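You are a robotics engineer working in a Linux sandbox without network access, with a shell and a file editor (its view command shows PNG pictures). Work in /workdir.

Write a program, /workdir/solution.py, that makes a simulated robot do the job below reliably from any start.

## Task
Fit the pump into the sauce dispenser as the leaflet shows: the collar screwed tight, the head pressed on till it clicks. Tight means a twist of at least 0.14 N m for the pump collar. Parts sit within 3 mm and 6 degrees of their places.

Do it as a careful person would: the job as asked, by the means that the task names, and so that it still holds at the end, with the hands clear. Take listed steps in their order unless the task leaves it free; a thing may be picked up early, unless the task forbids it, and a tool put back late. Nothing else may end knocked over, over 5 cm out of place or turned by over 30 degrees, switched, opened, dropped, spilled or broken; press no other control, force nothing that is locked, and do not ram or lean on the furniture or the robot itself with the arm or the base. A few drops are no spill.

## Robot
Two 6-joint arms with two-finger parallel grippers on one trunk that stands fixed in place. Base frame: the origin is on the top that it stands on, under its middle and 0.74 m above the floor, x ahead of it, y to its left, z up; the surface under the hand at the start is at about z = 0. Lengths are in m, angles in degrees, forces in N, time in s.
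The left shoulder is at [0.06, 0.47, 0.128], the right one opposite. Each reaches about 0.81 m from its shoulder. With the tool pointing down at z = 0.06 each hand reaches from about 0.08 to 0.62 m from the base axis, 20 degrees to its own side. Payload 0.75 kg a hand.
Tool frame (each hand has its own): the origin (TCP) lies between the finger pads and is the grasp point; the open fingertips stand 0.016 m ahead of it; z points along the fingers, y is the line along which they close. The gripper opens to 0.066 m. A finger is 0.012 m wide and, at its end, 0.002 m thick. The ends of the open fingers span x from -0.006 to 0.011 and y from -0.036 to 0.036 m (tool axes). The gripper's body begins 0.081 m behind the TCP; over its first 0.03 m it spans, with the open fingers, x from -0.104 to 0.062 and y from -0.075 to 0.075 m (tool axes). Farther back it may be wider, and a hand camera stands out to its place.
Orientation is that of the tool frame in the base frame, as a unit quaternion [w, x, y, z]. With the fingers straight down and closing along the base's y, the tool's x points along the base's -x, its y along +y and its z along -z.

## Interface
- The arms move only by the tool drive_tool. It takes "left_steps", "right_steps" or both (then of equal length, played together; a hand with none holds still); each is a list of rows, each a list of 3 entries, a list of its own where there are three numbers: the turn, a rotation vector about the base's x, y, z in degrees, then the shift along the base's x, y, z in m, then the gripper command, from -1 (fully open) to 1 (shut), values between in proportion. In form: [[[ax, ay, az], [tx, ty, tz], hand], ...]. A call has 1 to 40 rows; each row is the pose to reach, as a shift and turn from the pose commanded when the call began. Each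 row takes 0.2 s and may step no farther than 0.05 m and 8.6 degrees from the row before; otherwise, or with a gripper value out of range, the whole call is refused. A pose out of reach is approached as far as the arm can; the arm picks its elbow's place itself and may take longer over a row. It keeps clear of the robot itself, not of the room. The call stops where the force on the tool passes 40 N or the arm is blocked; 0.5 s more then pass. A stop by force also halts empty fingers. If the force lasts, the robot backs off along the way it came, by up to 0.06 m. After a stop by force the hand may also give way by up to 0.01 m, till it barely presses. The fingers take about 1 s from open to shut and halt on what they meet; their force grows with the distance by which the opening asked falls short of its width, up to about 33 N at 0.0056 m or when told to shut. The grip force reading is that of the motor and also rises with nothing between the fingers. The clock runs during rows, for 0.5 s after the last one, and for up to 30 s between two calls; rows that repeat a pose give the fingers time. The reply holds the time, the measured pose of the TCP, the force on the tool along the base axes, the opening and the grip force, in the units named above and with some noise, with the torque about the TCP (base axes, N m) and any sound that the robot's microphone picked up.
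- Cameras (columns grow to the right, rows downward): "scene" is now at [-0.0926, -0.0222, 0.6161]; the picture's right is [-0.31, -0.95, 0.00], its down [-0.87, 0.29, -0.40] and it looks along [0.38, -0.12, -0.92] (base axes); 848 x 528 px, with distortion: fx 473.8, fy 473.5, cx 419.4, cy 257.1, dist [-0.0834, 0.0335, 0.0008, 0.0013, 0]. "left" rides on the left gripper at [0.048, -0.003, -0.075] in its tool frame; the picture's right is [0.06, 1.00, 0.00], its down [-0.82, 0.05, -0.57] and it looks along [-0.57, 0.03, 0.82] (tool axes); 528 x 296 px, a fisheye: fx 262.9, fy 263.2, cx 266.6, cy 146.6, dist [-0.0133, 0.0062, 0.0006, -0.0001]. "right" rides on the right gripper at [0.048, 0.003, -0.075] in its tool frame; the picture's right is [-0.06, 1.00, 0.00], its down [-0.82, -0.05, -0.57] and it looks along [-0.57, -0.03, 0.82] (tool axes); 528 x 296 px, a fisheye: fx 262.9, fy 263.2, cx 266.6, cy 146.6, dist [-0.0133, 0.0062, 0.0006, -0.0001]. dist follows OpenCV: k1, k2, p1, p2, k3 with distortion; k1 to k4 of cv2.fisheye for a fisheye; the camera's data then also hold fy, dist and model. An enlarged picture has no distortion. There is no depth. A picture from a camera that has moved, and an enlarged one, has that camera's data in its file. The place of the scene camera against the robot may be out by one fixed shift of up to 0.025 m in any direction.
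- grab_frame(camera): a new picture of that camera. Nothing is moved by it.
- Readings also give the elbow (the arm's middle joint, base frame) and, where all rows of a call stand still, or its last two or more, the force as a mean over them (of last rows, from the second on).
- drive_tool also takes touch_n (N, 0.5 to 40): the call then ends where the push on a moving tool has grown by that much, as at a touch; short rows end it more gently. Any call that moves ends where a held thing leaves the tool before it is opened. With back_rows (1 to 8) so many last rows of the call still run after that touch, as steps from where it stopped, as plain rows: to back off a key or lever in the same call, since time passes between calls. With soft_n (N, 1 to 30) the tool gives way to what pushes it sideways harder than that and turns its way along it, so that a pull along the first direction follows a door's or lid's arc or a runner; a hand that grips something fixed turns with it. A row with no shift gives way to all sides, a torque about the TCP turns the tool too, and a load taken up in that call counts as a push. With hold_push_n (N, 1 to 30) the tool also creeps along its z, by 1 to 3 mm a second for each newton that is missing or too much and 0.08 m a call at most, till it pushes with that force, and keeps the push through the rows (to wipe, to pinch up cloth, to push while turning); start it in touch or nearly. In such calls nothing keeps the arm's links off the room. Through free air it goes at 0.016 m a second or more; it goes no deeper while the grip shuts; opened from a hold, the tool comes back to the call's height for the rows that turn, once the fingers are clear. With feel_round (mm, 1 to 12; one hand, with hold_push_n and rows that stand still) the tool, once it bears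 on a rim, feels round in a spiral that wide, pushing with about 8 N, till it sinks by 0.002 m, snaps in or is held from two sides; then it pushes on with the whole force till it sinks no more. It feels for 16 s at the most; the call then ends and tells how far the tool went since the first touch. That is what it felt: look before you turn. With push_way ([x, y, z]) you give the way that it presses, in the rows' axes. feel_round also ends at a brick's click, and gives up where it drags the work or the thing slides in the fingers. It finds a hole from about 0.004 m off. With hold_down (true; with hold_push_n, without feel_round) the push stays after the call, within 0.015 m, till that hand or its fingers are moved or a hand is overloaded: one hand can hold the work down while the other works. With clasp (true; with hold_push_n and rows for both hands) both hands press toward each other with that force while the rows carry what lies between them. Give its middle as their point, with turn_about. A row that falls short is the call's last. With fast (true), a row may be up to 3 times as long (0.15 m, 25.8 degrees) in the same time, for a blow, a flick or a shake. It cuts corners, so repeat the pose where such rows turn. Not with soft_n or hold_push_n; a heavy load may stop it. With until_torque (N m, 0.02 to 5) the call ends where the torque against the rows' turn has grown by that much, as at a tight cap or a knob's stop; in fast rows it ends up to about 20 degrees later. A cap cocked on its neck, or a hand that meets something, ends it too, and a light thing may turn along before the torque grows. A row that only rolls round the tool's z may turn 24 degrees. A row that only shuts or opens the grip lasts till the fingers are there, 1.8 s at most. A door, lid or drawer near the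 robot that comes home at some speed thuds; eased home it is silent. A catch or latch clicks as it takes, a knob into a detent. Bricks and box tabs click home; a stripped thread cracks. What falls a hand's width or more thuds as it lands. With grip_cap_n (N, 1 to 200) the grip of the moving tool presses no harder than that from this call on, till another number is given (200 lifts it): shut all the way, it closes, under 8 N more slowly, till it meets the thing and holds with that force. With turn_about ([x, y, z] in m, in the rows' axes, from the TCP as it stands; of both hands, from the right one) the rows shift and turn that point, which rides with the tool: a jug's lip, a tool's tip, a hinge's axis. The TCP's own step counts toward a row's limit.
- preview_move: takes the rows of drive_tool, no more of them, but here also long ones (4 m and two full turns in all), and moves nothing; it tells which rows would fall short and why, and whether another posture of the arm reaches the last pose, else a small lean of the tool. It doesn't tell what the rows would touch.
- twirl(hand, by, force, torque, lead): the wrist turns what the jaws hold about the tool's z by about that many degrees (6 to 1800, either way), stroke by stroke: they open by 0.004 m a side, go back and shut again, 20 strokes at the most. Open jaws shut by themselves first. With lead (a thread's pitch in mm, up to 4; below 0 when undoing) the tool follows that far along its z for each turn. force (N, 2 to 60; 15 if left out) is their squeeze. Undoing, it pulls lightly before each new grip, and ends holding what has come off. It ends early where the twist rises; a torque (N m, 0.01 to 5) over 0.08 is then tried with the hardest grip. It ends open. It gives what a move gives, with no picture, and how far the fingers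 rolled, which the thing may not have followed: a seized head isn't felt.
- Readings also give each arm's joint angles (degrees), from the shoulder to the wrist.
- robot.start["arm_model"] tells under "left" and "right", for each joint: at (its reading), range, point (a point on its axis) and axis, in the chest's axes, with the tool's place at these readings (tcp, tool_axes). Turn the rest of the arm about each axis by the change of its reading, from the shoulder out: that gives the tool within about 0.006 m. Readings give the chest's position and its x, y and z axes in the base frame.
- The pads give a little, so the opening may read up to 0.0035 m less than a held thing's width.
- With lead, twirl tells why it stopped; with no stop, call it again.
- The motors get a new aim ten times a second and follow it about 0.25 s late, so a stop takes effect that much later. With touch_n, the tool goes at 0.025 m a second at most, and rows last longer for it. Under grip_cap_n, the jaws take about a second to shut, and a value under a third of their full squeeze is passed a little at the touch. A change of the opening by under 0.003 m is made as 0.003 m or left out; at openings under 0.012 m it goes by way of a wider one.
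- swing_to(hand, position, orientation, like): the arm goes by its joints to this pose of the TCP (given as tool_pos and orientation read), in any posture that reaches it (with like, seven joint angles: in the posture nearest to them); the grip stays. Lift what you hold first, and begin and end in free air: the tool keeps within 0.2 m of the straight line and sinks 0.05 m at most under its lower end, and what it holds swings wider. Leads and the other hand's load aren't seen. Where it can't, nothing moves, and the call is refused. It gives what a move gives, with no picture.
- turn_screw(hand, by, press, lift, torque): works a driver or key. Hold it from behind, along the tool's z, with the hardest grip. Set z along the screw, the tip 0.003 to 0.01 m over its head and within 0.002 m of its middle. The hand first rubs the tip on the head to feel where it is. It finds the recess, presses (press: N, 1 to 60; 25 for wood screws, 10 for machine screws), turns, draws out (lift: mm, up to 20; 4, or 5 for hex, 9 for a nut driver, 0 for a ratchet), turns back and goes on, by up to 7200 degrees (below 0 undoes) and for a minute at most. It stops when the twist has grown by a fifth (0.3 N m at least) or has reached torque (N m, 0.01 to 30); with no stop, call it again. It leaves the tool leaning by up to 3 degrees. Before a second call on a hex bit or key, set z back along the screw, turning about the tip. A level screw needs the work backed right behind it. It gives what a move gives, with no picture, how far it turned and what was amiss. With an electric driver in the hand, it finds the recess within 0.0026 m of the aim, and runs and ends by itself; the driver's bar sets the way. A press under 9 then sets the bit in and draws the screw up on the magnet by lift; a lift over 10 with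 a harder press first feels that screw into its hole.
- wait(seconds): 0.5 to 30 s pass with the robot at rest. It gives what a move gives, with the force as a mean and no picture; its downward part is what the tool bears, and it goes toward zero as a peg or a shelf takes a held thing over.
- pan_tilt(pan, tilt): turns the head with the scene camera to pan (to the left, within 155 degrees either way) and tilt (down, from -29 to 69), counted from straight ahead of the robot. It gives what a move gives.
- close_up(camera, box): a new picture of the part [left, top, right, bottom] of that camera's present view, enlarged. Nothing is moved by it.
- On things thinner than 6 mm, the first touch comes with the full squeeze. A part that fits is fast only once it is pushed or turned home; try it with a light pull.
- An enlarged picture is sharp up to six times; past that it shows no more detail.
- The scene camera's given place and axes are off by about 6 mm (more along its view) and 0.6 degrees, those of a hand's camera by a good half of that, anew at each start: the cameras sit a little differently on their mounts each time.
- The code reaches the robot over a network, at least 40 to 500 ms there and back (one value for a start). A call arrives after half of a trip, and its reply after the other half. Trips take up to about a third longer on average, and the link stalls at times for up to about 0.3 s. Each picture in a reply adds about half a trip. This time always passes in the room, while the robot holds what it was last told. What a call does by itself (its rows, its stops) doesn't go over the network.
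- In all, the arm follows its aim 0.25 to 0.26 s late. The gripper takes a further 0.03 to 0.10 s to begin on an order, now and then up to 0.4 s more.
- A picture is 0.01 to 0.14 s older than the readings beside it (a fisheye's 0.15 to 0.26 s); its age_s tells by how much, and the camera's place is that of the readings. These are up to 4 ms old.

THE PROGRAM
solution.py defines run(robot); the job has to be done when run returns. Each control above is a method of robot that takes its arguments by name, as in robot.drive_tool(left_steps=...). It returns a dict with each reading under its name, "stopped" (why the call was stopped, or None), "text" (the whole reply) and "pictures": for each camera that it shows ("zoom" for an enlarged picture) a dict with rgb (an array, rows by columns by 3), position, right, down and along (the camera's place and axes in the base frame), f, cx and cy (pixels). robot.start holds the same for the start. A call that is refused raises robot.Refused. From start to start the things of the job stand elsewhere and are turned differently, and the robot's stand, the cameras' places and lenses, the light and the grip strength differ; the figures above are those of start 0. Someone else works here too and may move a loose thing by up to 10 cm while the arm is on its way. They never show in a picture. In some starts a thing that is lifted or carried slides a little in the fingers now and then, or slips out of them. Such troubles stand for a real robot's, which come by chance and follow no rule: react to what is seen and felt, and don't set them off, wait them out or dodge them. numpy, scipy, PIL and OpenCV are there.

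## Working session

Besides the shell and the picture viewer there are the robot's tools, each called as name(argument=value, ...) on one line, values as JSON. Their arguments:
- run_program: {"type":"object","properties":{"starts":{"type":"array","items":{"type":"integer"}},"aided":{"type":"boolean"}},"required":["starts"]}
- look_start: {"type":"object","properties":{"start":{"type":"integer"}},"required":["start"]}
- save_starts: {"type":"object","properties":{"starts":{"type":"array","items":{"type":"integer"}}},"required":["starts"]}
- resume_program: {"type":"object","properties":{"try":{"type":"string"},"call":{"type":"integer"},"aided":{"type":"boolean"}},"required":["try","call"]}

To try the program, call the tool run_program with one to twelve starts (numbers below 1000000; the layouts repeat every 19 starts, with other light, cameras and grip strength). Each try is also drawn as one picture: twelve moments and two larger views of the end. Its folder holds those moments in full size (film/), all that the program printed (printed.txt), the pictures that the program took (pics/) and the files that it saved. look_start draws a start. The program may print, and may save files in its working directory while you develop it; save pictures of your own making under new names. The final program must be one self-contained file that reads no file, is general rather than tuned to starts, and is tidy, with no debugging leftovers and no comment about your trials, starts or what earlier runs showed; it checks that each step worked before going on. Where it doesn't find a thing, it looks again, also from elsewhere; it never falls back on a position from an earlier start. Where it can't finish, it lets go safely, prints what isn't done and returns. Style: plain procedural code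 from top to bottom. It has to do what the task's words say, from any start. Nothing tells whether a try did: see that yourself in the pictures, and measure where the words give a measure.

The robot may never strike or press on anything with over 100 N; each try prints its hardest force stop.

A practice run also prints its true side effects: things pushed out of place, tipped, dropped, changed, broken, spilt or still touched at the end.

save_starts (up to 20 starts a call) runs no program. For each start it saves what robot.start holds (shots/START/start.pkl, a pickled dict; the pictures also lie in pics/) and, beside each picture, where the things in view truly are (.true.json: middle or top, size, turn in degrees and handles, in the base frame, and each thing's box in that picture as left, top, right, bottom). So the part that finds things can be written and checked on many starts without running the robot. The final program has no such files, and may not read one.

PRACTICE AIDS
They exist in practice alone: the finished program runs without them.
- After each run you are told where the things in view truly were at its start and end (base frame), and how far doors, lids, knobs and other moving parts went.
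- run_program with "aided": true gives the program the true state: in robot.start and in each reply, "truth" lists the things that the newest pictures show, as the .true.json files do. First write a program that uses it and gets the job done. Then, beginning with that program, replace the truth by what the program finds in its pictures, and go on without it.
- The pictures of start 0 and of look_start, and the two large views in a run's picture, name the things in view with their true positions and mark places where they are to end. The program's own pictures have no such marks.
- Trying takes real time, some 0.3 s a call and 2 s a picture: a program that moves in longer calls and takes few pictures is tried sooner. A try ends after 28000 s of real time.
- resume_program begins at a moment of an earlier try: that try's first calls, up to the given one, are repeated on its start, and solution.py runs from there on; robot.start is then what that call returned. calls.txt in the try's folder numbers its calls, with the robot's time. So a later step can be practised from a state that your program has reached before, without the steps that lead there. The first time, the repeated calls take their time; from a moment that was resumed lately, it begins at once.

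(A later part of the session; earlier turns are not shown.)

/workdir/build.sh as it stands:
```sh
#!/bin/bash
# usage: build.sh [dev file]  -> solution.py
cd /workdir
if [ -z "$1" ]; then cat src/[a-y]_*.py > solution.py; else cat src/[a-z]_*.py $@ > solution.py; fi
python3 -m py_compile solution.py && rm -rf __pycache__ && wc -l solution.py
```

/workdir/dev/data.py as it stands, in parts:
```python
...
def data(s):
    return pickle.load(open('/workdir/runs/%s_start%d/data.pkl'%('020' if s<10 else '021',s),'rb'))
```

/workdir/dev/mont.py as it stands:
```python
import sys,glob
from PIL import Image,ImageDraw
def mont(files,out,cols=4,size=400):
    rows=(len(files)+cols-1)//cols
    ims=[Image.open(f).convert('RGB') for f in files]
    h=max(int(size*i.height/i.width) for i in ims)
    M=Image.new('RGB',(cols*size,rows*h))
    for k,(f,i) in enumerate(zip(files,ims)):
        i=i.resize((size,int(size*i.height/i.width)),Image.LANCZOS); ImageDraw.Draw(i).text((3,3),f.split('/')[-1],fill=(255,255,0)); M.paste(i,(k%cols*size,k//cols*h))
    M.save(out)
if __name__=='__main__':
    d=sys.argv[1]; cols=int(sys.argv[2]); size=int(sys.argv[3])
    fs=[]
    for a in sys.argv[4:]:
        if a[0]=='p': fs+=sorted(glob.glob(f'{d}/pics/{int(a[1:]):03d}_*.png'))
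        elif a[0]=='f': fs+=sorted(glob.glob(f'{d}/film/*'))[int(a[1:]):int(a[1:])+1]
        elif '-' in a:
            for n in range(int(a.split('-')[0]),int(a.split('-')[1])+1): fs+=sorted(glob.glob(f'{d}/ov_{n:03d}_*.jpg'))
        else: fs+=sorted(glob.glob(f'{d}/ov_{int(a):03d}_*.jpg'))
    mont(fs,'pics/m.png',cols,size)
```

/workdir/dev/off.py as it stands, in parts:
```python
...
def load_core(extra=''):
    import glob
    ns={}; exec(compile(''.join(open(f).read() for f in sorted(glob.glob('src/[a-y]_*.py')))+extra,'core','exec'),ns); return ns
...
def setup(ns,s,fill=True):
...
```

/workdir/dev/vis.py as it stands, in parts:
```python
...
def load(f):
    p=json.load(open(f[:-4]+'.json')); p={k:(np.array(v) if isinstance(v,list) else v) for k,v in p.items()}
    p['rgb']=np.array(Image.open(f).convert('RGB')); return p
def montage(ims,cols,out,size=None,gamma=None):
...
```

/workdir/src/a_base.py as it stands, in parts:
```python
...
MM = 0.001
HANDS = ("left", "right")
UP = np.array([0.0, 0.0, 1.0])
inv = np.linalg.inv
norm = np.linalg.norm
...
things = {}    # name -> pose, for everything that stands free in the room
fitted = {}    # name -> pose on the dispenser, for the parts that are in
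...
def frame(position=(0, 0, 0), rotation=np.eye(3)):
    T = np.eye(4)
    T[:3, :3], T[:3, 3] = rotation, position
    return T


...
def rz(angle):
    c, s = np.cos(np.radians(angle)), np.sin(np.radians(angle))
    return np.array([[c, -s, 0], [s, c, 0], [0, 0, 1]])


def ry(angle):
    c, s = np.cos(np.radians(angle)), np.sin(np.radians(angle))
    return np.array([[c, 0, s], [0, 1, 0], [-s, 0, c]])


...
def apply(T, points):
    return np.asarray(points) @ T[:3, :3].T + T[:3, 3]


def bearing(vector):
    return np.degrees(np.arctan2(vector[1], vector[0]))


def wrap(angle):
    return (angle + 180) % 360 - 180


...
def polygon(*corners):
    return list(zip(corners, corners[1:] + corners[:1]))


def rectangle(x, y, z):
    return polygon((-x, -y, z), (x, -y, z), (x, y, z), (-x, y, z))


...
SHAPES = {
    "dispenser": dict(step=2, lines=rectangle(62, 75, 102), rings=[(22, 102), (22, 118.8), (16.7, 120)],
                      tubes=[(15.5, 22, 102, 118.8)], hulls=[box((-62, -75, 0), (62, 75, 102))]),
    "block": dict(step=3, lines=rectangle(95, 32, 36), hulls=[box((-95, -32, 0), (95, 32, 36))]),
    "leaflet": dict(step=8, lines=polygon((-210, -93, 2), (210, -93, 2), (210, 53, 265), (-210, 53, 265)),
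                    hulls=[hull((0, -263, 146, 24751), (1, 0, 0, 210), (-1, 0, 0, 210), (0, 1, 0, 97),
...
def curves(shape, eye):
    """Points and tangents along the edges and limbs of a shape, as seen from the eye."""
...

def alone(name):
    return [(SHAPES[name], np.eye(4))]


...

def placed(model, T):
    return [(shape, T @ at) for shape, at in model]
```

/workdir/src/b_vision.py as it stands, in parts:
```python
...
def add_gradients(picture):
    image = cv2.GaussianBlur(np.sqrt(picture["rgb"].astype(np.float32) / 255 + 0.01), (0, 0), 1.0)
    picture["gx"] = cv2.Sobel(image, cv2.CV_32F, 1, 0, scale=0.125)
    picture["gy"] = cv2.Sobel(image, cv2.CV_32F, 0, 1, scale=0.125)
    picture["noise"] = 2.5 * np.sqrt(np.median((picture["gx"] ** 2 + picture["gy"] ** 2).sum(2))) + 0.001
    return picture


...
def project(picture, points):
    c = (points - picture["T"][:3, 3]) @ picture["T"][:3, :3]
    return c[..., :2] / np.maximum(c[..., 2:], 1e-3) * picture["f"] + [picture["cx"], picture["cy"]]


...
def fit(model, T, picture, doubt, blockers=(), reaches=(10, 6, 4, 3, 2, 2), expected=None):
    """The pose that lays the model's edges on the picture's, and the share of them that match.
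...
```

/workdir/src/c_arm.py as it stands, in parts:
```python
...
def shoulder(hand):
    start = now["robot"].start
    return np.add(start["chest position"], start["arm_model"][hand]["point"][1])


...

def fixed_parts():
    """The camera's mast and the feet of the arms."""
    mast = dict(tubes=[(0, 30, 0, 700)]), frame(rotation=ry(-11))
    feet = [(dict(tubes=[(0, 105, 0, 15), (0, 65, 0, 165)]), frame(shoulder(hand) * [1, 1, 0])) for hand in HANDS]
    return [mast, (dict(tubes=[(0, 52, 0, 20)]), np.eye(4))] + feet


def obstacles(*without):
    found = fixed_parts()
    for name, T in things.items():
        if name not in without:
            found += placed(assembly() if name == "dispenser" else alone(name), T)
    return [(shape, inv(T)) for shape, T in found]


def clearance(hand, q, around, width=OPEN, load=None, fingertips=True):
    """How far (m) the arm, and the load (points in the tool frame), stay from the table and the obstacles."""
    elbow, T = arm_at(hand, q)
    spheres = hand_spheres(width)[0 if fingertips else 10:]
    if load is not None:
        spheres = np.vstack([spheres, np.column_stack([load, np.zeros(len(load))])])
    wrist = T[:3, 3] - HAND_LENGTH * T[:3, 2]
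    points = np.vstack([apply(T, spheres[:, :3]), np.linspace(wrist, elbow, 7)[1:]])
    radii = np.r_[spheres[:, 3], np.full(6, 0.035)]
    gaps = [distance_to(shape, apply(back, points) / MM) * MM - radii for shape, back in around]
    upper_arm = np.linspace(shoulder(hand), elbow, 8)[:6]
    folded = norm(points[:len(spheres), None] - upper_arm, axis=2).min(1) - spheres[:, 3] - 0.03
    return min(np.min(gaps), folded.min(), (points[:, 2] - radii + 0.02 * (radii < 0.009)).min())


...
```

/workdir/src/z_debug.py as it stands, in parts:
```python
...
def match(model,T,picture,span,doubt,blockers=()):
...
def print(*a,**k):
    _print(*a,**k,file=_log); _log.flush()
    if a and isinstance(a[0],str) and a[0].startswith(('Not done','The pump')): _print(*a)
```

View /workdir/pics/m.png

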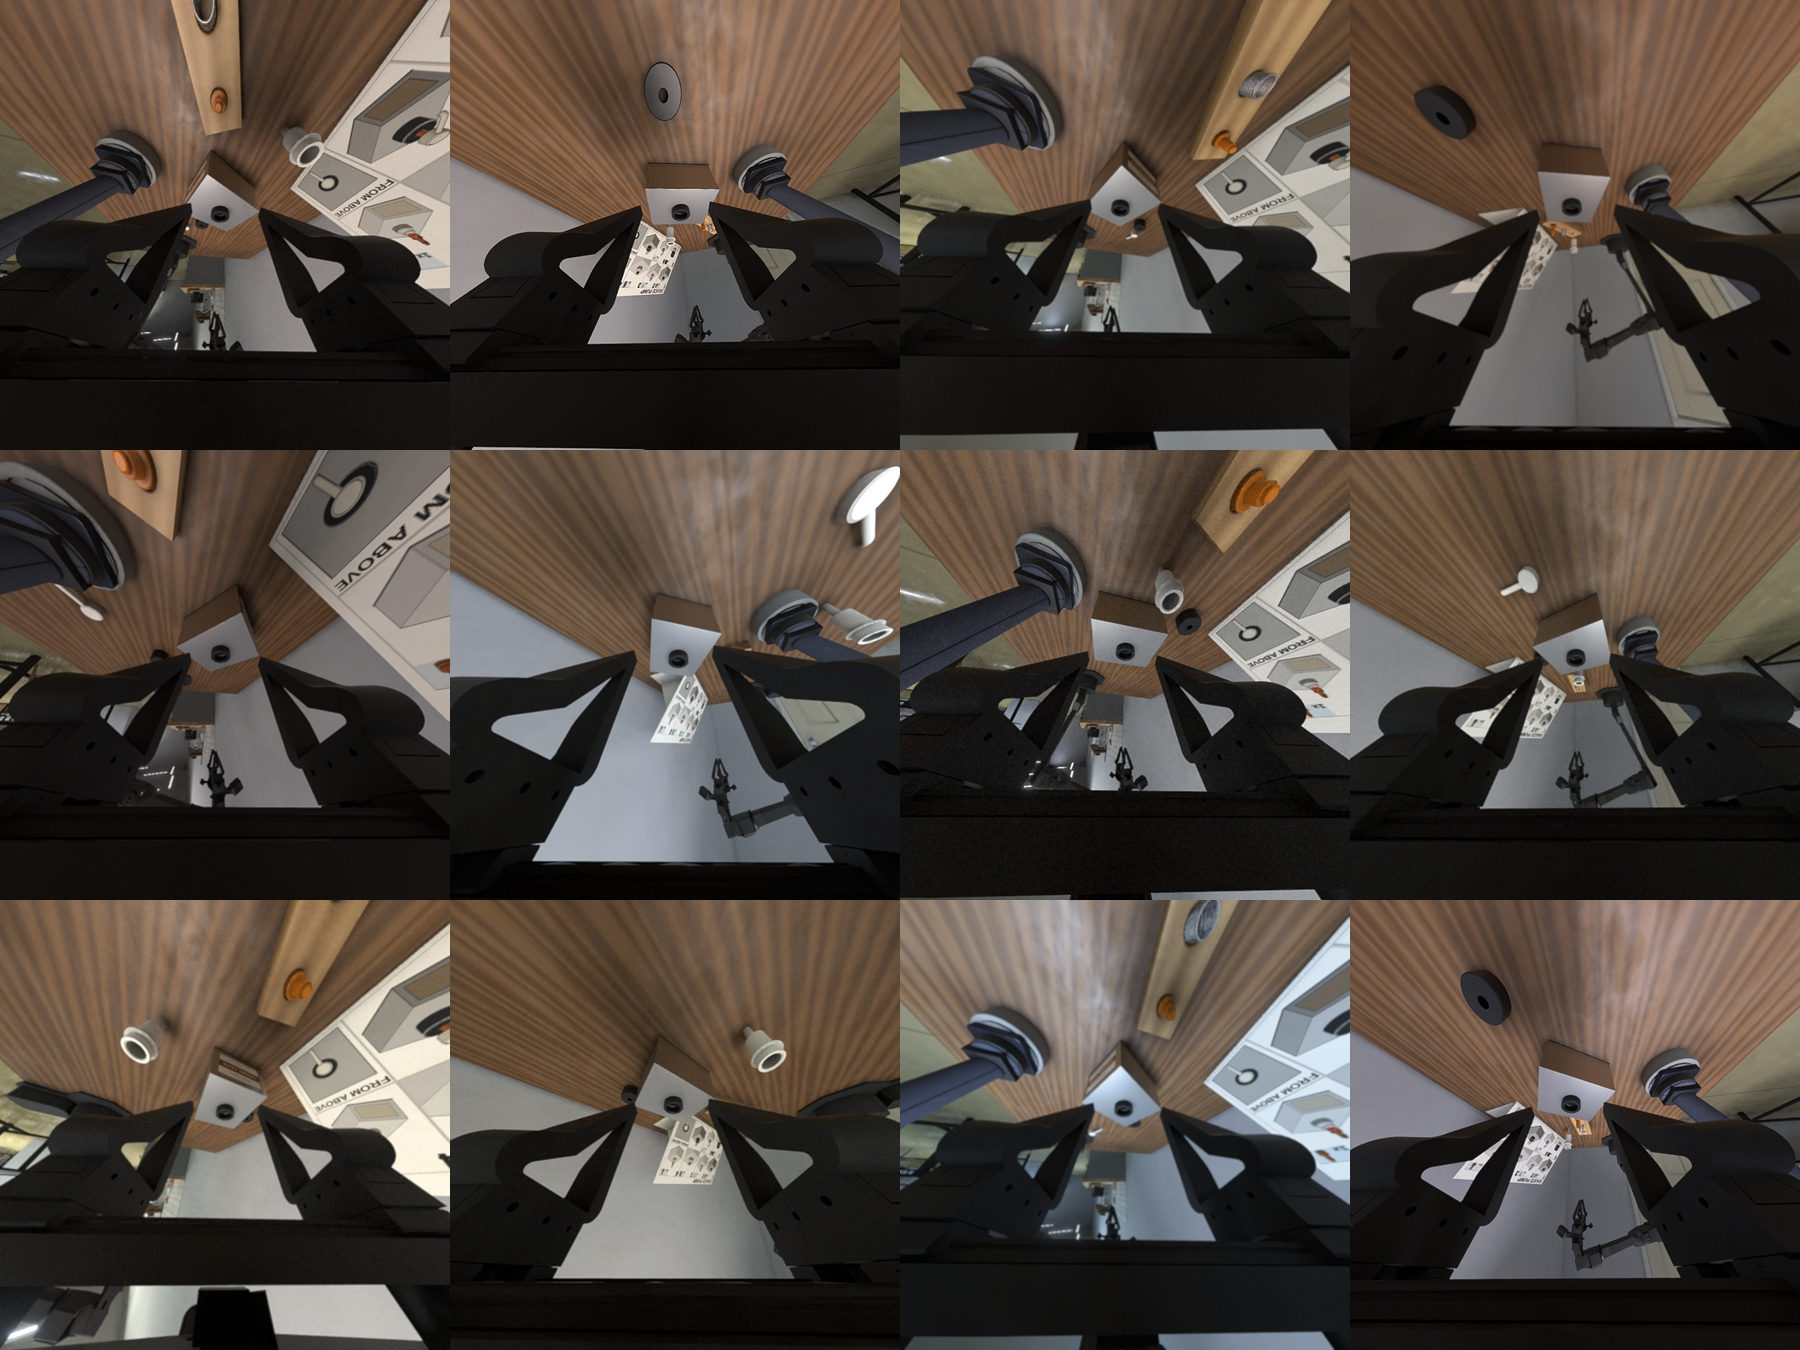

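```bash
cd /workdir; cat > dev/s6.py <<'EOF'
from dev.off import *
from dev.data import *
from dev.vis import montage
ns=load_core(); globals().update(ns); np.set_printoptions(precision=1,suppress=True,linewidth=200)
import cv2
ims=[]
for s in (0,5,9,16,2,4):
    P=setup(ns,s); K=data(s)['kept']
    for i,k in enumerate(K):
        if k['tag']!='hand': continue
        z=add_gradients(dict(K[i+1]['pic']))
        best=(0,None)
        U,q=match(alone('dispenser'),P['dispenser'],z,0.04,(30,30,30,5,5,5))
        p=dict(k['pic']); p['T']=P['dispenser']@inv(U)@p['T']
        im=(255*(p['rgb']/255.)**0.6).astype(np.uint8).copy()
        for shape,at,c in ((dict(step=10,tubes=[(0,30,0,500)]),frame(rotation=ry(-11)),(0,255,0)),(dict(step=10,tubes=[(0,15,0,500)]),frame([0.0158,0,0],ry(-16.4)),(255,0,0)),(dict(step=10,rings=[(50,38),(50,0)]),np.eye(4),(255,255,0))):
            pts=apply(at,curves(shape,apply(inv(at),p['T'][:3,3])/MM)[0]*MM)
            for u in project(p,pts):
                if np.abs(u).max()<2000: cv2.circle(im,tuple(u.round().astype(int).tolist()),1,c)
        print(s,round(q,2)); ims.append(im[:330])
montage(ims,3,'pics/m.png')
EOF
python3 -m dev.s6
```

```text
0 0.74
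0 0.8
5 0.82
5 0.8
9 0.79
9 0.75
16 0.74
16 0.81
2 0.74
2 0.67
4 0.78
4 0.79
```

View /workdir/pics/m.png

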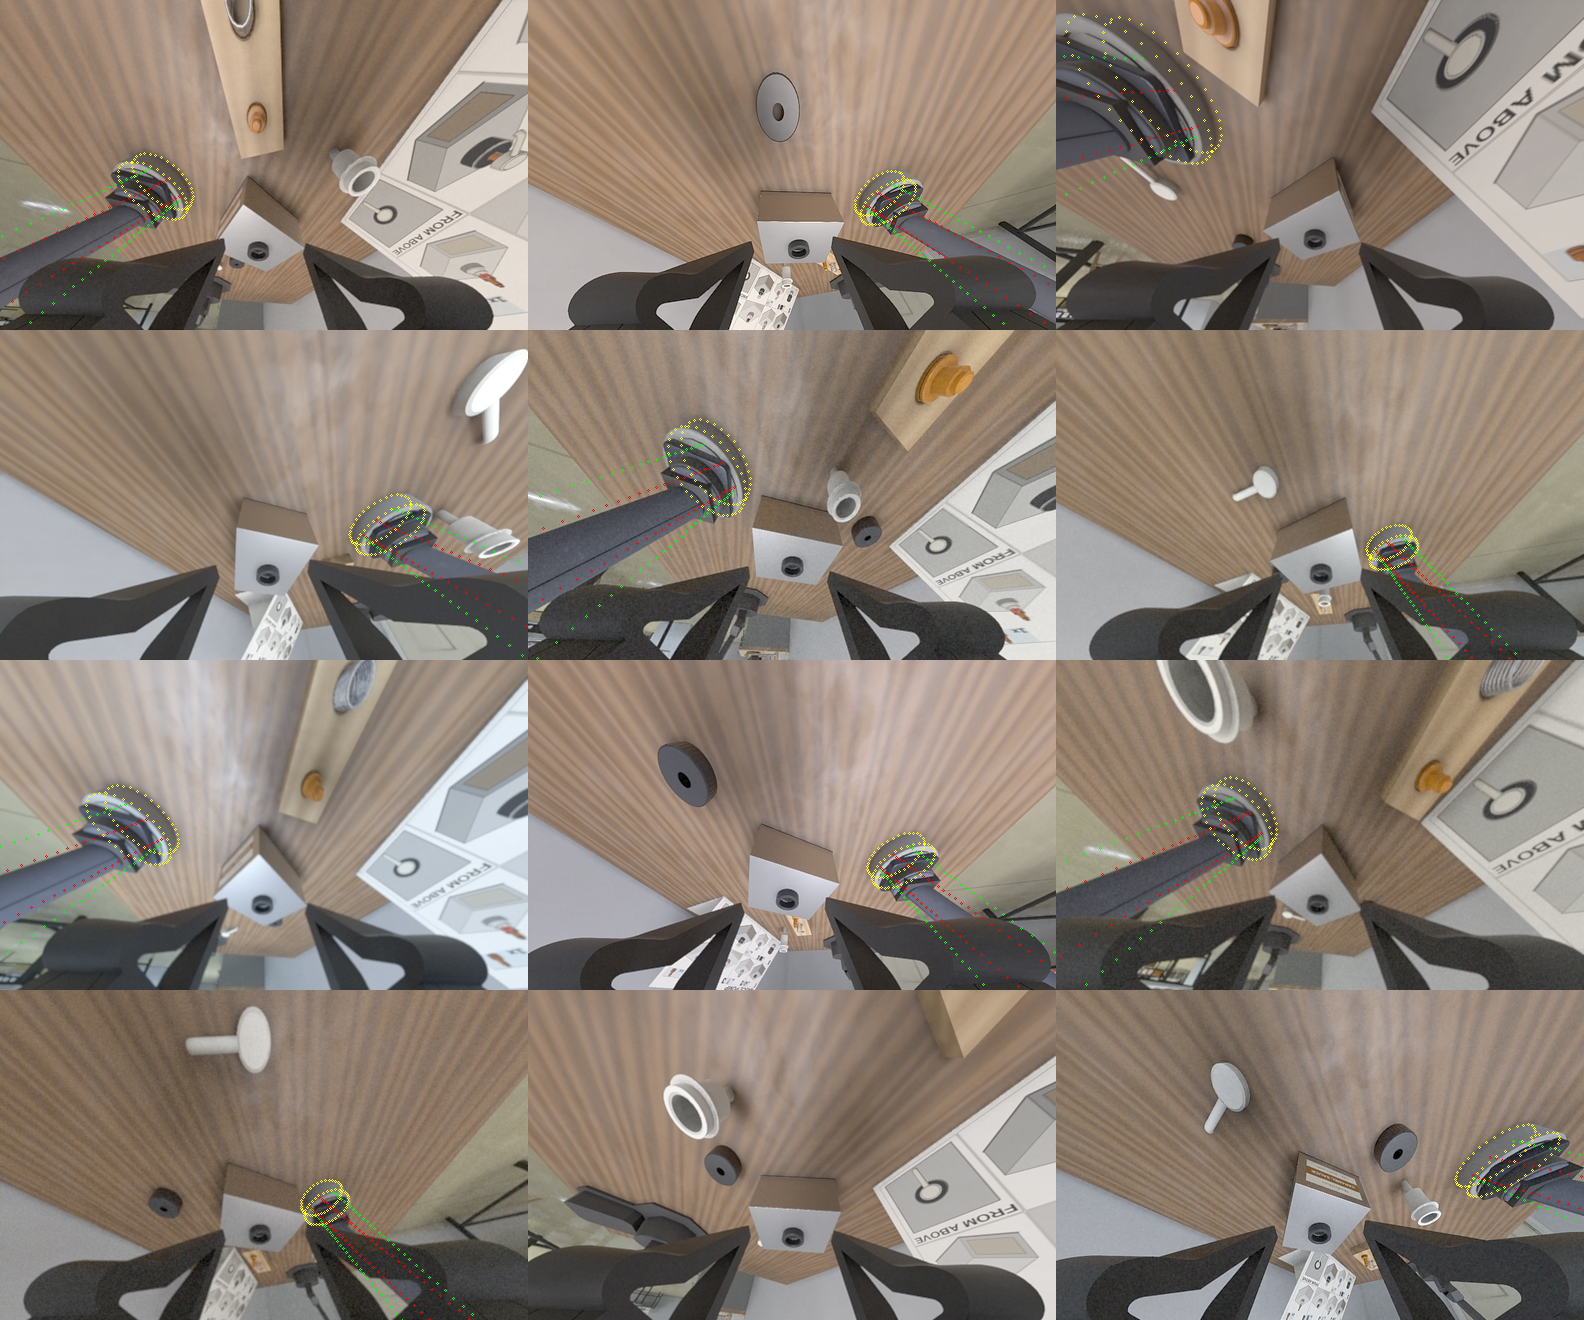

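```bash
cd /workdir; git init -q 2>/dev/null; git add -A src dev build.sh 2>/dev/null; git -c user.name=me -c user.email=me@x commit -qm "before search" ; python3 - <<'EOF'
import re
s=open('src/c_arm.py').read()
old=s[s.index('def fixed_parts():'):s.index('def clearance(')]
new='''def fixed_parts():
    """The camera's mast, its foot and the feet of the arms."""
    mast = dict(step=40, tubes=[(0, 17, 0, 560)]), frame([0.016, 0, 0], ry(-16.4))
    feet = [(dict(step=20, tubes=[(0, 105, 0, 15), (0, 65, 0, 165)]), frame(shoulder(hand) * [1, 1, 0]))
            for hand in HANDS]
    return [mast, (dict(step=20, tubes=[(0, 50, 0, 38), (0, 45, 0, 65)]), np.eye(4))] + feet


def furnishings(*without):
    """Everything that stands on the table, as (shape, pose)."""
    found = fixed_parts()
    for name, T in things.items():
        if name not in without:
            found += placed(model_of(name), T)
    return found


def obstacles(*without):
    return [(shape, inv(T)) for shape, T in furnishings(*without)]


'''
s=s.replace(old,new); open('src/c_arm.py','w').write(s)
s=open('src/a_base.py').read()
old=s[s.index('def alone(name):'):s.index('def placed(')]
new='''def model_of(name):
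    """A thing as a list of (shape, pose within it); the dispenser comes with the parts that show on it."""
    parts = [(SHAPES[part], at) for part, at in fitted.items() if name == "dispenser" and part != "spring"]
    return [(SHAPES[name], np.eye(4))] + parts


'''
s=s.replace(old,new); open('src/a_base.py','w').write(s)
EOF
mv src/d_steps.py dev/old_steps.py
cat > src/d_search.py <<'EOF'


# --------------------------------------------------------------- searching
# A tone is a range of brightness, blueness and greenness against the brown table. A thing
# is looked for where the points of its first pattern have its tone and those of the second have not.

TONES = dict(light=((0.15, 0.25, -9), (9, 9, 9)), dark=((-9, 0.3, -9), (-0.1, 9, 9)),
             wood=((0.2, -0.5, 0.025), (9, 0.1, 9)), orange=((-9, -9, -9), (9, -0.55, 9)))
PATTERNS = {
    "leaflet": ("light", dict(step=60, lines=polygon((-198, -86, 14), (198, -86, 14), (198, -44, 90), (-198, -44, 90))),
                dict(step=50, lines=polygon((-225, -44, 90), (-225, -107, 0), (225, -107, 0), (225, -44, 90))[:3])),
    "dispenser": ("light", dict(step=30, lines=rectangle(54, 67, 102)), dict(step=30, lines=rectangle(70, 83, 102))),
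    "block": ("wood", dict(step=25, lines=rectangle(88, 25, 36)), dict(step=25, lines=rectangle(103, 40, 36))),
    "barrel": ("light", dict(step=15, rings=[(9, 55), (9, 75), (14, 112)]), dict(step=30, rings=[(32, 45), (34, 100)])),
    "spring": ("light", dict(step=15, rings=[(6, 15), (6, 33)]), dict(step=15, rings=[(26, 22)])),
    "plunger": ("orange", dict(step=15, rings=[(7, 14), (3, 42)]), dict(step=15, rings=[(28, 25)])),
    "collar": ("dark", dict(step=15, rings=[(19, 10), (19, 36)]), dict(step=20, rings=[(45, 19)])),
    "head": ("light", dict(step=4, rings=[(11, 22)], lines=[((0, -22, 15), (0, -66, 12))] * 2),
             dict(step=8, lines=polygon((-13, -70, 12), (-27, 0, 12), (0, 29, 12), (27, 0, 12), (13, -70, 12))[:4])),
}
LYING = {"barrel": frame([-0.06, 0, 0.01], ry(83.8)), "spring": frame([-0.02, 0, 0.01], ry(90)),
         "plunger": frame([-0.02, 0, 0.0115], ry(95)), "collar": frame([-0.019, 0, 0.0263], ry(90))}
ROUND = ("barrel", "spring", "plunger", "collar")


def tone_map(picture, tone, known):
    """1 where a pixel has the tone, 0 where it hasn't, 0.5 where a known thing is in the way."""
    colour = np.log(cv2.GaussianBlur(picture["rgb"].astype(np.float32), (0, 0), 0.8) + 8)
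    colour = colour @ np.array([[1 / 3, -1, -0.5], [1 / 3, 0, 1], [1 / 3, 1, -0.5]], np.float32)
    colour -= np.median(colour[colour[..., 1] <= np.percentile(colour[..., 1], 40)], 0)
    found = ((colour > TONES[tone][0]) & (colour < TONES[tone][1])).all(2).astype(np.float32)
    for shape, at in known:
        points = apply(at, curves(shape, apply(inv(at), picture["T"][:3, 3]) / MM)[0] * MM)
        points = points[(points - picture["T"][:3, 3]) @ picture["T"][:3, 2] > 0.03]
        if len(points):
            cv2.fillConvexPoly(found, cv2.convexHull(project(picture, points).astype(np.int32)), 0.5)
    return found


def guesses(name, rest, picture):
    """The likeliest few places on the table for a thing that rests in a given way, the best first."""
    known = furnishings(name)
    tones = tone_map(picture, PATTERNS[name][0], known)
    inner, outer = (apply(rest, curves(pattern, UP)[0] * MM) for pattern in PATTERNS[name][1:])

    def share(places, points):
        at = project(picture, places[:, None] + points).astype(np.float32)
        return np.concatenate([cv2.remap(tones, part, None, cv2.INTER_NEAREST, borderValue=0.5).mean(1)
                               for part in np.array_split(at, len(at) // 30000 + 1)])

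    size = np.ptp(inner, axis=0).max()
    step = np.clip(size / 30, 0.004, 0.01)
    table = np.stack(np.meshgrid(np.arange(-0.3, 0.75, step), np.arange(-0.6, 0.6, step), 0), -1).reshape(-1, 3)
    places, poses, scores = table[share(table, inner[::len(inner) // 6]) > 0.5], [], []
    upright = rest[2, 2] > 0.5
    for yaw in range(0, 1 if upright and name in ROUND else 360, 8) if len(places) else ():
        scores.append(share(places, inner @ rz(yaw).T) - share(places, outer @ rz(yaw).T))
        poses += [np.column_stack([places, np.full(len(places), yaw)])]
    found, scores, poses = [], np.ravel(scores), np.reshape(poses, (-1, 4))
    while len(found) < 6 and scores.max(initial=0) > 0.3:
        score, pose = scores.max(), poses[scores.argmax()]
        scores[(norm(poses[:, :2] - pose[:2], axis=1) < 0.025) & (abs(wrap(poses[:, 3] - pose[3])) < 45)] = 0
        T, quality = fit([(SHAPES[name], rest)], frame(pose[:3], rz(pose[3])), picture, (10, 10, 2, 0.3, 0.3, 8), known,
                         (6, 4, 3, 2, 2))
        found.append((score + quality, T))
    return sorted(found, key=lambda guess: -guess[0])
EOF
cat > dev/s7.py <<'EOF'
from dev.off import *
from dev.data import *
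ns=load_core(); globals().update(ns); np.set_printoptions(precision=1,suppress=True,linewidth=200)
E=pickle.load(open('dev/scene_err.pkl','rb'))
for s in map(int,sys.argv[1:]):
    P=setup(ns,s,False); d=data(s)
    p=dict(d['kept'][0]['pic']); add_gradients(p)
    U,q=match([(dict(step=2,rings=[(50,38)]),np.eye(4))],np.eye(4),p,0.035,(25,25,25,.01,.01,.01),fixed_parts()[:1])
    p['T']=inv(U)@p['T']; print(s,'foot q %.2f'%q,(p['T']-E[s]@d['kept'][0]['pic']['T'])[:3,3]*1e3)
    for n in ('leaflet','dispenser','block','barrel','collar','head'):
        t=time.time(); G=guesses(n,np.eye(4),p)
        tr=P.get(n)
        print('   %-9s %.1fs'%(n,time.time()-t),' | '.join('%.2f d%.0f y%.0f'%(sc,norm((T-tr)[:2,3])*1e3,0 if n in ROUND else wrap(bearing(T[:,0])-bearing(tr[:,0]))) if tr is not None else '%.2f %s'%(sc,T[:2,3]*1e3) for sc,T in G),flush=True)
        if G: things[n]=G[0][1]
EOF
(python3 -m dev.s7 0 1 2 3 4 5 6 7 8 9 > /tmp/a.txt 2>&1 & python3 -m dev.s7 10 11 12 13 14 15 16 17 18 > /tmp/b.txt 2>&1; wait); cat /tmp/a.txt /tmp/b.txt
```

```text
0 foot q 0.64 [-0.2  4.2  3.3]
   leaflet   0.2s 1.52 d11 y0 | 1.29 d15 y0 | 1.04 d77 y0 | 0.94 d26 y0 | 0.81 d88 y0 | 0.75 d46 y-1
   dispenser 0.4s 1.79 d1 y0 | 1.79 d1 y-180 | 0.85 d18 y90 | 0.80 d19 y-90 | 0.64 d6 y-46 | 0.62 d6 y-136
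   block     0.0s 
   barrel    0.2s 0.91 d12 y0 | 0.70 d429 y0 | 0.59 d177 y0 | 0.59 d314 y0 | 0.48 d16 y0 | 0.42 d354 y0
   collar    0.2s 1.74 d2 y0 | 0.67 d378 y0 | 0.67 d694 y0 | 0.61 d579 y0 | 0.59 d217 y0 | 0.50 d263 y0
   head      0.5s 1.56 d2 y1 | 1.04 d307 y30 | 0.94 d2 y127 | 0.79 d719 y-128 | 0.75 d624 y98 | 0.67 d322 y141
1 foot q 0.71 [-0.7  2.1  0.7]
   leaflet   0.2s 1.63 d20 y1 | 1.34 d7 y1 | 1.21 d71 y1 | 0.94 d68 y2 | 0.90 d98 y-5 | 0.78 d187 y98
   dispenser 0.4s 1.72 d2 y-0 | 1.63 d2 y180 | 0.82 d17 y-90 | 0.82 d17 y90 | 0.82 d20 y-90 | 0.74 d617 y177
   block     0.1s 
   barrel    0.2s 1.29 d3 y0 | 0.73 d28 y0 | 0.67 d692 y0 | 0.63 d553 y0 | 0.63 d704 y0 | 0.55 d530 y0
   collar    0.2s 1.66 d2 y0 | 0.68 d311 y0 | 0.68 d865 y0 | 0.64 d104 y0 | 0.63 d329 y0 | 0.60 d774 y0
   head      0.5s 1.60 d2 y2 | 1.37 d150 y51 | 0.87 d549 y36 | 0.79 d478 y61 | 0.77 d496 y-83 | 0.70 d13 y123
2 foot q 0.62 [ 2.5  1.6 -0.3]
   leaflet   0.3s 1.77 d5 y-0 | 1.24 d749 y8 | 1.24 d720 y8 | 1.20 d3 y2 | 1.17 d81 y-0 | 1.00 d662 y10
   dispenser 0.9s 1.79 d1 y0 | 1.79 d1 y-180 | 0.81 d19 y90 | 0.76 d0 y-125 | 0.68 d386 y38 | 0.55 d19 y-54
   block     0.1s 0.81 d96 y-97 | 0.80 d88 y89 | 0.73 d86 y90 | 0.69 d87 y-90
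   barrel    0.3s 1.53 d0 y0 | 0.74 d333 y0 | 0.53 d346 y0 | 0.48 d514 y0 | 0.46 d70 y0 | 0.39 d754 y0
   collar    0.2s 1.57 d3 y0 | 0.69 d728 y0 | 0.68 d356 y0 | 0.66 d535 y0 | 0.65 d585 y0 | 0.57 d365 y0
   head      1.5s 1.61 d2 y-1 | 1.02 d2 y-48 | 0.85 d485 y-178 | 0.82 d459 y14 | 0.72 d304 y5 | 0.66 d302 y38
3 foot q 0.72 [-2.3  2.1  0.3]
   leaflet   0.2s 1.87 d3 y-0 | 1.29 d17 y-0 | 1.23 d75 y-0 | 1.12 d60 y-0 | 1.12 d37 y-0 | 0.95 d26 y-6
   dispenser 1.2s 1.86 d1 y0 | 1.86 d1 y-180 | 0.89 d18 y-89 | 0.88 d17 y90 | 0.86 d18 y-90 | 0.85 d19 y91
   block     0.1s 
   barrel    0.3s 1.46 d1 y0 | 0.76 d25 y0 | 0.71 d677 y0 | 0.59 d372 y0 | 0.56 d582 y0 | 0.55 d701 y0
   collar    0.2s 1.73 d2 y0 | 0.73 d880 y0 | 0.72 d492 y0 | 0.71 d827 y0 | 0.69 d287 y0 | 0.57 d433 y0
   head      1.1s 1.54 d4 y3 | 0.97 d562 y-83 | 0.85 d16 y74 | 0.82 d905 y110 | 0.81 d584 y12 | 0.76 d563 y-34
4 foot q 0.66 [-3.1  2.   1.8]
   leaflet   0.2s 1.81 d4 y1 | 1.17 d10 y4 | 1.16 d106 y0 | 1.11 d16 y-5 | 0.91 d122 y92 | 0.74 d53 y-21
   dispenser 1.0s 1.79 d2 y-180 | 1.79 d2 y0 | 0.88 d16 y-90 | 0.81 d698 y-125 | 0.81 d698 y55 | 0.79 d685 y145
   block     0.1s 0.59 d89 y90 | 0.50 d82 y-84 | 0.47 d80 y98 | 0.46 d83 y-96
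   barrel    0.3s 1.49 d1 y0 | 0.72 d368 y0 | 0.65 d269 y0 | 0.57 d163 y0 | 0.56 d387 y0 | 0.55 d423 y0
   collar    0.2s 1.79 d1 y0 | 0.70 d268 y0 | 0.70 d411 y0 | 0.68 d641 y0 | 0.64 d537 y0 | 0.51 d216 y0
   head      0.9s 1.63 d3 y-2 | 1.07 d510 y-175 | 0.89 d563 y-6 | 0.88 d568 y-81 | 0.86 d426 y31 | 0.85 d529 y-177
5 foot q 0.78 [-0.7  1.7  0.4]
   leaflet   0.5s 1.47 d14 y-0 | 1.27 d17 y-0 | 1.25 d6 y1 | 1.25 d688 y6 | 1.25 d660 y6 | 1.02 d84 y-0
   dispenser 1.4s 1.37 d0 y-0 | 0.82 d19 y90 | 0.82 d19 y-90 | 0.79 d19 y-90 | 0.75 d521 y133 | 0.72 d521 y-47
   block     0.0s 
   barrel    0.3s 0.99 [ -69.2 -110.2] | 0.81 [-94.4  41.7] | 0.58 [ 157.  -598.7] | 0.48 [106.2 141.6] | 0.47 [ 2.4 48. ] | 0.37 [ 269.6 -600.6]
   collar    0.2s 1.80 d1 y0 | 0.68 d227 y0 | 0.65 d721 y0 | 0.65 d133 y0 | 0.62 d666 y0 | 0.59 d287 y0
   head      2.1s 0.78 d706 y-71 | 0.72 d911 y78 | 0.71 d793 y76 | 0.70 d811 y-72 | 0.69 d727 y-70 | 0.67 d759 y-70
6 foot q 0.72 [-4.1  0.5  0.3]
   leaflet   0.3s 1.53 d4 y0 | 1.31 d794 y-2 | 1.29 d822 y-2 | 1.25 d12 y-1 | 1.24 d765 y-2 | 1.21 d76 y-1
   dispenser 1.0s 1.77 d3 y-1 | 1.77 d3 y179 | 0.88 d19 y89 | 0.86 d17 y89 | 0.86 d21 y-91 | 0.75 d11 y-91
   block     0.0s 
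   barrel    0.3s 1.49 d1 y0 | 0.77 d367 y0 | 0.49 d402 y0 | 0.47 d356 y0 | 0.45 d474 y0 | 0.43 d365 y0
   collar    0.2s 1.64 d4 y0 | 0.68 d309 y0 | 0.67 d744 y0 | 0.63 d415 y0 | 0.63 d445 y0 | 0.61 d224 y0
   head      1.7s 1.58 d3 y0 | 0.97 d3 y159 | 0.76 d833 y-130 | 0.73 d484 y144 | 0.73 d834 y-28 | 0.70 d516 y144
7 foot q 0.77 [-1.   1.7  1.1]
   leaflet   0.2s 1.71 d7 y1 | 1.16 d67 y1 | 1.13 d16 y-2 | 1.13 d45 y1 | 0.81 d170 y-18 | 0.73 d77 y-28
   dispenser 0.7s 1.65 d4 y-179 | 1.65 d4 y1 | 0.89 d4 y75 | 0.88 d15 y-89 | 0.77 d614 y97 | 0.67 d623 y29
   block     0.1s 
   barrel    0.2s 1.54 d4 y0 | 0.89 d481 y0 | 0.87 d576 y0 | 0.79 d723 y0 | 0.71 d26 y0 | 0.66 d584 y0
   collar    0.2s 1.64 d6 y0 | 0.72 d39 y0 | 0.69 d683 y0 | 0.69 d911 y0 | 0.62 d480 y0 | 0.60 d742 y0
   head      0.8s 1.64 d4 y1 | 1.34 d4 y1 | 0.97 d447 y-155 | 0.85 d432 y43 | 0.80 d458 y121 | 0.78 d530 y28
8 foot q 0.73 [-0.8  1.8  3.6]
   leaflet   0.2s 1.28 d7 y-0 | 0.97 d38 y0 | 0.90 d72 y0 | 0.88 d110 y8 | 0.77 d71 y-25 | 0.75 d98 y-9
   dispenser 0.6s 1.46 d1 y180 | 1.41 d0 y-0 | 0.86 d2 y-102 | 0.82 d18 y90 | 0.70 d18 y90 | 0.63 d621 y84
   block     0.0s 
   barrel    0.3s 0.79 d22 y0 | 0.79 d524 y0 | 0.69 d668 y0 | 0.67 d378 y0 | 0.65 d699 y0 | 0.60 d554 y0
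   collar    0.2s 1.77 d0 y0 | 0.71 d701 y0 | 0.70 d439 y0 | 0.68 d760 y0 | 0.67 d586 y0 | 0.65 d264 y0
   head      0.7s 1.50 d3 y-0 | 1.21 d19 y-0 | 1.04 d684 y-177 | 0.96 d774 y10 | 0.91 d626 y-160 | 0.74 d479 y105
9 foot q 0.79 [ 0.8 -0.1  1. ]
   leaflet   0.2s 1.88 d2 y-0 | 1.23 d40 y-0 | 1.22 d77 y-0 | 1.19 d24 y-0 | 1.09 d75 y-0 | 0.98 d30 y-12
   dispenser 0.8s 1.80 d1 y-0 | 1.80 d1 y180 | 0.80 d18 y90 | 0.80 d18 y-91 | 0.68 d647 y172 | 0.63 d39 y-41
   block     0.0s 
   barrel    0.3s 1.55 d1 y0 | 0.86 d240 y0 | 0.57 d184 y0 | 0.54 d233 y0 | 0.53 d154 y0 | 0.42 d509 y0
   collar    0.2s 1.61 d1 y0 | 0.67 d613 y0 | 0.67 d602 y0 | 0.62 d453 y0 | 0.62 d442 y0 | 0.53 d298 y0
   head      1.0s 1.61 d1 y-2 | 0.75 d789 y2 | 0.71 d233 y95 | 0.69 d282 y5 | 0.69 d240 y-140 | 0.63 d315 y-45
10 foot q 0.70 [-2.4  1.   1.5]
   leaflet   0.3s 1.85 d1 y-0 | 1.21 d9 y-3 | 1.15 d125 y-0 | 1.14 d207 y-1 | 1.13 d54 y-0 | 1.01 d65 y2
   dispenser 0.5s 1.78 d2 y-1 | 1.59 d2 y179 | 0.86 d18 y-91 | 0.85 d18 y89 | 0.85 d20 y89 | 0.85 d20 y-91
   block     0.1s 0.62 d91 y89 | 0.60 d91 y-91
   barrel    0.3s 1.46 d2 y0 | 0.81 d271 y0 | 0.73 d475 y0 | 0.72 d314 y0 | 0.68 d370 y0 | 0.60 d271 y0
   collar    0.2s 1.64 d5 y0 | 0.69 d643 y0 | 0.67 d34 y0 | 0.65 d755 y0 | 0.58 d455 y0 | 0.52 d609 y0
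   head      0.7s 1.60 d3 y1 | 0.81 d290 y50 | 0.78 d377 y-82 | 0.78 d216 y123 | 0.75 d350 y-167 | 0.72 d391 y-86
11 foot q 0.67 [1.2 1.6 0.1]
   leaflet   0.3s 1.81 d5 y0 | 1.63 d4 y0 | 1.21 d23 y0 | 0.88 d84 y1 | 0.84 d43 y3 | 0.83 d38 y-15
   dispenser 0.9s 1.65 d2 y180 | 1.58 d2 y-0 | 0.80 d16 y90 | 0.75 d626 y-5 | 0.63 d9 y134 | 0.60 d17 y45
   block     0.1s 0.74 d86 y89 | 0.74 d87 y90 | 0.70 d85 y-92 | 0.53 d75 y-90
   barrel    0.3s 1.55 d1 y0 | 0.69 d388 y0 | 0.67 d350 y0 | 0.58 d473 y0 | 0.49 d769 y0 | 0.47 d319 y0
   collar    0.2s 1.48 d2 y0 | 0.70 d693 y0 | 0.69 d619 y0 | 0.64 d439 y0 | 0.63 d531 y0 | 0.56 d372 y0
   head      1.2s 1.65 d0 y-1 | 0.88 d459 y162 | 0.79 d13 y-54 | 0.76 d432 y162 | 0.75 d421 y-14 | 0.74 d377 y-10
12 foot q 0.74 [0.1 4.2 1.1]
   leaflet   0.3s 1.88 d4 y1 | 1.20 d74 y1 | 1.15 d36 y1 | 0.92 d596 y5 | 0.88 d652 y5 | 0.87 d40 y-4
   dispenser 1.1s 1.67 d1 y0 | 1.66 d1 y-180 | 0.83 d18 y90 | 0.81 d19 y-90 | 0.61 d22 y155 | 0.60 d15 y-54
   block     0.1s 0.66 d88 y91
   barrel    0.3s 1.55 d2 y0 | 0.62 d404 y0 | 0.62 d238 y0 | 0.45 d148 y0 | 0.44 d537 y0 | 0.43 d175 y0
   collar    0.2s 1.35 d1 y0 | 0.69 d219 y0 | 0.66 d784 y0 | 0.61 d254 y0 | 0.60 d724 y0 | 0.59 d352 y0
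   head      1.5s 1.63 d1 y1 | 1.03 d1 y162 | 0.70 d787 y173 | 0.63 d801 y162 | 0.61 d809 y-54 | 0.57 d306 y170
13 foot q 0.69 [ 1.9  9.2 -2.9]
   leaflet   0.2s 1.75 d15 y1 | 1.26 d36 y-3 | 1.22 d85 y1 | 1.16 d33 y1 | 1.08 d76 y1 | 1.04 d26 y3
   dispenser 1.0s 1.75 d4 y1 | 1.74 d4 y-179 | 0.89 d17 y91 | 0.86 d23 y-89 | 0.80 d20 y91 | 0.66 d11 y-129
   block     0.1s 0.57 d86 y-92 | 0.51 d62 y-83 | 0.38 d83 y60
   barrel    0.3s 1.39 d2 y0 | 0.88 d380 y0 | 0.81 d413 y0 | 0.74 d21 y0 | 0.74 d422 y0 | 0.73 d539 y0
   collar    0.2s 0.72 d849 y0 | 0.71 d723 y0 | 0.66 d521 y0 | 0.62 d667 y0 | 0.61 d750 y0 | 0.60 d542 y0
   head      1.1s 1.55 d3 y4 | 0.92 d963 y-140 | 0.88 d16 y104 | 0.82 d431 y75 | 0.81 d676 y-136 | 0.77 d762 y73
14 foot q 0.27 [ 3.1  3.5 26.5]
   leaflet   0.2s 1.68 d29 y1 | 1.29 d117 y0 | 1.28 d61 y1 | 1.23 d33 y0 | 0.98 d48 y-5 | 0.90 d17 y10
   dispenser 0.6s 1.44 d25 y176 | 1.40 d26 y5 | 0.89 d33 y91 | 0.89 d33 y-89 | 0.89 d26 y-131 | 0.87 d30 y91
   block     0.1s 0.42 d89 y-107
   barrel    0.3s 1.41 d18 y0 | 0.96 d306 y0 | 0.77 d440 y0 | 0.61 d287 y0 | 0.57 d496 y0 | 0.55 d704 y0
   collar    0.2s 1.60 d13 y0 | 0.72 d375 y0 | 0.70 d605 y0 | 0.69 d705 y0 | 0.68 d205 y0 | 0.64 d255 y0
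   head      0.7s 1.48 d28 y-4 | 0.96 d66 y-149 | 0.93 d587 y138 | 0.92 d945 y10 | 0.91 d716 y-32 | 0.89 d9 y-111
15 foot q 0.67 [0.2 0.1 3.4]
   leaflet   0.3s 1.57 d1 y-0 | 1.12 d95 y-1 | 1.11 d35 y-1 | 1.00 d19 y2 | 0.75 d173 y93 | 0.70 d42 y20
   dispenser 1.0s 1.65 d1 y-180 | 1.58 d1 y0 | 0.81 d18 y-90 | 0.72 d654 y92 | 0.70 d645 y2 | 0.68 d652 y-88
   block     0.1s 0.71 d89 y90 | 0.70 d89 y-90 | 0.70 d89 y89 | 0.66 d89 y-91
   barrel    0.3s 1.43 d1 y0 | 0.94 d396 y0 | 0.76 d424 y0 | 0.74 d521 y0 | 0.67 d18 y0 | 0.63 d457 y0
   collar    0.2s 1.59 d1 y0 | 0.74 d29 y0 | 0.71 d601 y0 | 0.69 d746 y0 | 0.64 d406 y0 | 0.63 d585 y0
   head      1.0s 1.56 d2 y-0 | 1.10 d599 y36 | 1.00 d670 y-144 | 0.96 d719 y19 | 0.85 d27 y-179 | 0.85 d625 y123
16 foot q 0.68 [-4.8 -6.2  1.1]
   leaflet   0.2s 1.62 d11 y-0 | 1.42 d12 y-0 | 1.20 d20 y-0 | 1.14 d55 y-0 | 1.05 d47 y-0 | 0.74 d64 y-23
   dispenser 0.7s 1.81 d2 y-179 | 1.81 d1 y1 | 0.86 d1 y-47 | 0.85 d1 y-133 | 0.70 d7 y-130 | 0.58 d295 y-105
   block     0.1s 
   barrel    0.2s 0.86 d21 y0 | 0.73 d483 y0 | 0.69 d687 y0 | 0.68 d569 y0 | 0.61 d542 y0 | 0.60 d611 y0
   collar    0.2s 1.59 d3 y0 | 0.79 d28 y0 | 0.69 d488 y0 | 0.68 d774 y0 | 0.67 d303 y0 | 0.60 d637 y0
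   head      0.9s 1.54 d3 y-3 | 1.01 d371 y139 | 0.91 d450 y-43 | 0.83 d361 y-33 | 0.80 d420 y-76 | 0.78 d464 y-72
17 foot q 0.72 [-2.  -0.7 -0.7]
   leaflet   0.2s 1.56 d6 y-0 | 1.30 d11 y-2 | 1.18 d45 y-0 | 1.10 d80 y-0 | 0.83 d23 y-8 | 0.76 d45 y-11
   dispenser 0.5s 1.77 d2 y-180 | 1.77 d2 y0 | 0.86 d18 y90 | 0.85 d17 y90 | 0.85 d17 y-90 | 0.80 d21 y-90
   block     0.0s 
   barrel    0.3s 1.47 d3 y0 | 0.69 d304 y0 | 0.67 d133 y0 | 0.59 d28 y0 | 0.59 d413 y0 | 0.54 d419 y0
   collar    0.2s 1.72 d1 y0 | 0.70 d343 y0 | 0.68 d611 y0 | 0.65 d541 y0 | 0.62 d248 y0 | 0.48 d176 y0
   head      0.6s 1.62 d3 y2 | 0.81 d16 y92 | 0.80 d413 y82 | 0.78 d692 y163 | 0.72 d865 y-44 | 0.71 d758 y-46
18 foot q 0.69 [-1.2  1.1  0.8]
   leaflet   0.2s 1.60 d11 y-0 | 1.26 d38 y-0 | 1.21 d19 y-2 | 1.19 d76 y-0 | 1.17 d174 y-56 | 1.04 d146 y-56
   dispenser 0.5s 1.81 d1 y-180 | 1.67 d1 y0 | 0.85 d17 y90 | 0.81 d17 y-90 | 0.58 d28 y150 | 0.57 d21 y28
   block     0.1s 0.69 d87 y-91 | 0.68 d87 y89 | 0.64 d89 y90 | 0.63 d89 y-89 | 0.40 d55 y-64
   barrel    0.3s 1.48 d1 y0 | 0.66 d26 y0 | 0.62 d511 y0 | 0.50 d526 y0 | 0.45 d404 y0 | 0.44 d25 y0
   collar    0.2s 1.75 d1 y0 | 0.69 d459 y0 | 0.69 d614 y0 | 0.62 d316 y0 | 0.61 d207 y0 | 0.58 d490 y0
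   head      0.5s 1.55 d2 y2 | 0.88 d471 y152 | 0.88 d17 y51 | 0.87 d446 y152 | 0.86 d421 y152 | 0.82 d397 y153bash: git: command not found
```

```bash
cd /workdir; ls runs/010_start15 | head -80 | tr '\n' ' '; python3 - <<'EOF'
from dev.data import *
from dev.vis import montage
import glob,pickle
import numpy as np
from PIL import Image
fs=sorted(glob.glob('runs/010_start15/ov_*spring*.jpg'))+sorted(glob.glob('runs/010_start11/ov_*spring*.jpg'))
print(fs)
print(pickle.load(open(fs[0][:-11]+'.pkl','rb')).keys())
EOF
python3 dev/mont.py runs/010_start15 4 450 21-28
```

```text
calls.txt film film.png ov_001.pkl ov_001_other.jpg ov_002.pkl ov_002_other.jpg ov_003.pkl ov_003_barrel.jpg ov_004.pkl ov_004_barrel.jpg ov_005.pkl ov_005_barrel.jpg ov_006.pkl ov_006_barrel.jpg ov_007.pkl ov_007_barrel.jpg ov_008.pkl ov_008_dispenser.jpg ov_009.pkl ov_009_barrel.jpg ov_010.pkl ov_010_dispenser.jpg ov_011.pkl ov_011_barrel.jpg ov_012.pkl ov_012_dispenser.jpg ov_013.pkl ov_013_barrel.jpg ov_014.pkl ov_014_dispenser.jpg ov_015.pkl ov_015_barrel.jpg ov_016.pkl ov_016_dispenser.jpg ov_017.pkl ov_017_barrel.jpg ov_018.pkl ov_018_dispenser.jpg ov_019.pkl ov_019_barrel.jpg ov_020.pkl ov_020_dispenser.jpg ov_021.pkl ov_021_spring.jpg ov_022.pkl ov_022_spring.jpg ov_023.pkl ov_023_spring.jpg ov_024.pkl ov_024_spring.jpg ov_025.pkl ov_025_spring.jpg ov_026.pkl ov_026_spenser+barrel.jpg ov_027.pkl ov_027_spring.jpg ov_028.pkl ov_028_spenser+barrel.jpg ov_029.pkl ov_029_spring.jpg ov_030.pkl ov_030_spenser+barrel.jpg ov_031.pkl ov_031_spring.jpg ov_032.pkl ov_032_spenser+barrel.jpg ov_033.pkl ov_033_spring.jpg ov_034.pkl ov_034_spenser+barrel.jpg ov_035.pkl ov_035_spring.jpg ov_036.pkl ov_036_spenser+barrel.jpg ov_037.pkl ov_037_plunger.jpg ov_038.pkl ov_038_plunger.jpg ov_039.pkl ['runs/010_start15/ov_021_spring.jpg',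 'runs/010_start15/ov_022_spring.jpg', 'runs/010_start15/ov_023_spring.jpg', 'runs/010_start15/ov_024_spring.jpg', 'runs/010_start15/ov_025_spring.jpg', 'runs/010_start15/ov_027_spring.jpg', 'runs/010_start15/ov_029_spring.jpg', 'runs/010_start15/ov_031_spring.jpg', 'runs/010_start15/ov_033_spring.jpg', 'runs/010_start15/ov_035_spring.jpg', 'runs/010_start11/ov_021_spring.jpg', 'runs/010_start11/ov_022_spring.jpg', 'runs/010_start11/ov_023_spring.jpg', 'runs/010_start11/ov_024_spring.jpg', 'runs/010_start11/ov_025_spring.jpg', 'runs/010_start11/ov_027_spring.jpg', 'runs/010_start11/ov_029_spring.jpg', 'runs/010_start11/ov_031_spring.jpg', 'runs/010_start11/ov_033_spring.jpg', 'runs/010_start11/ov_035_spring.jpg']
dict_keys(['model', 'T', 'U', 'q', 'span', 'doubt', 'blockers', 'call', 'cam'])
```

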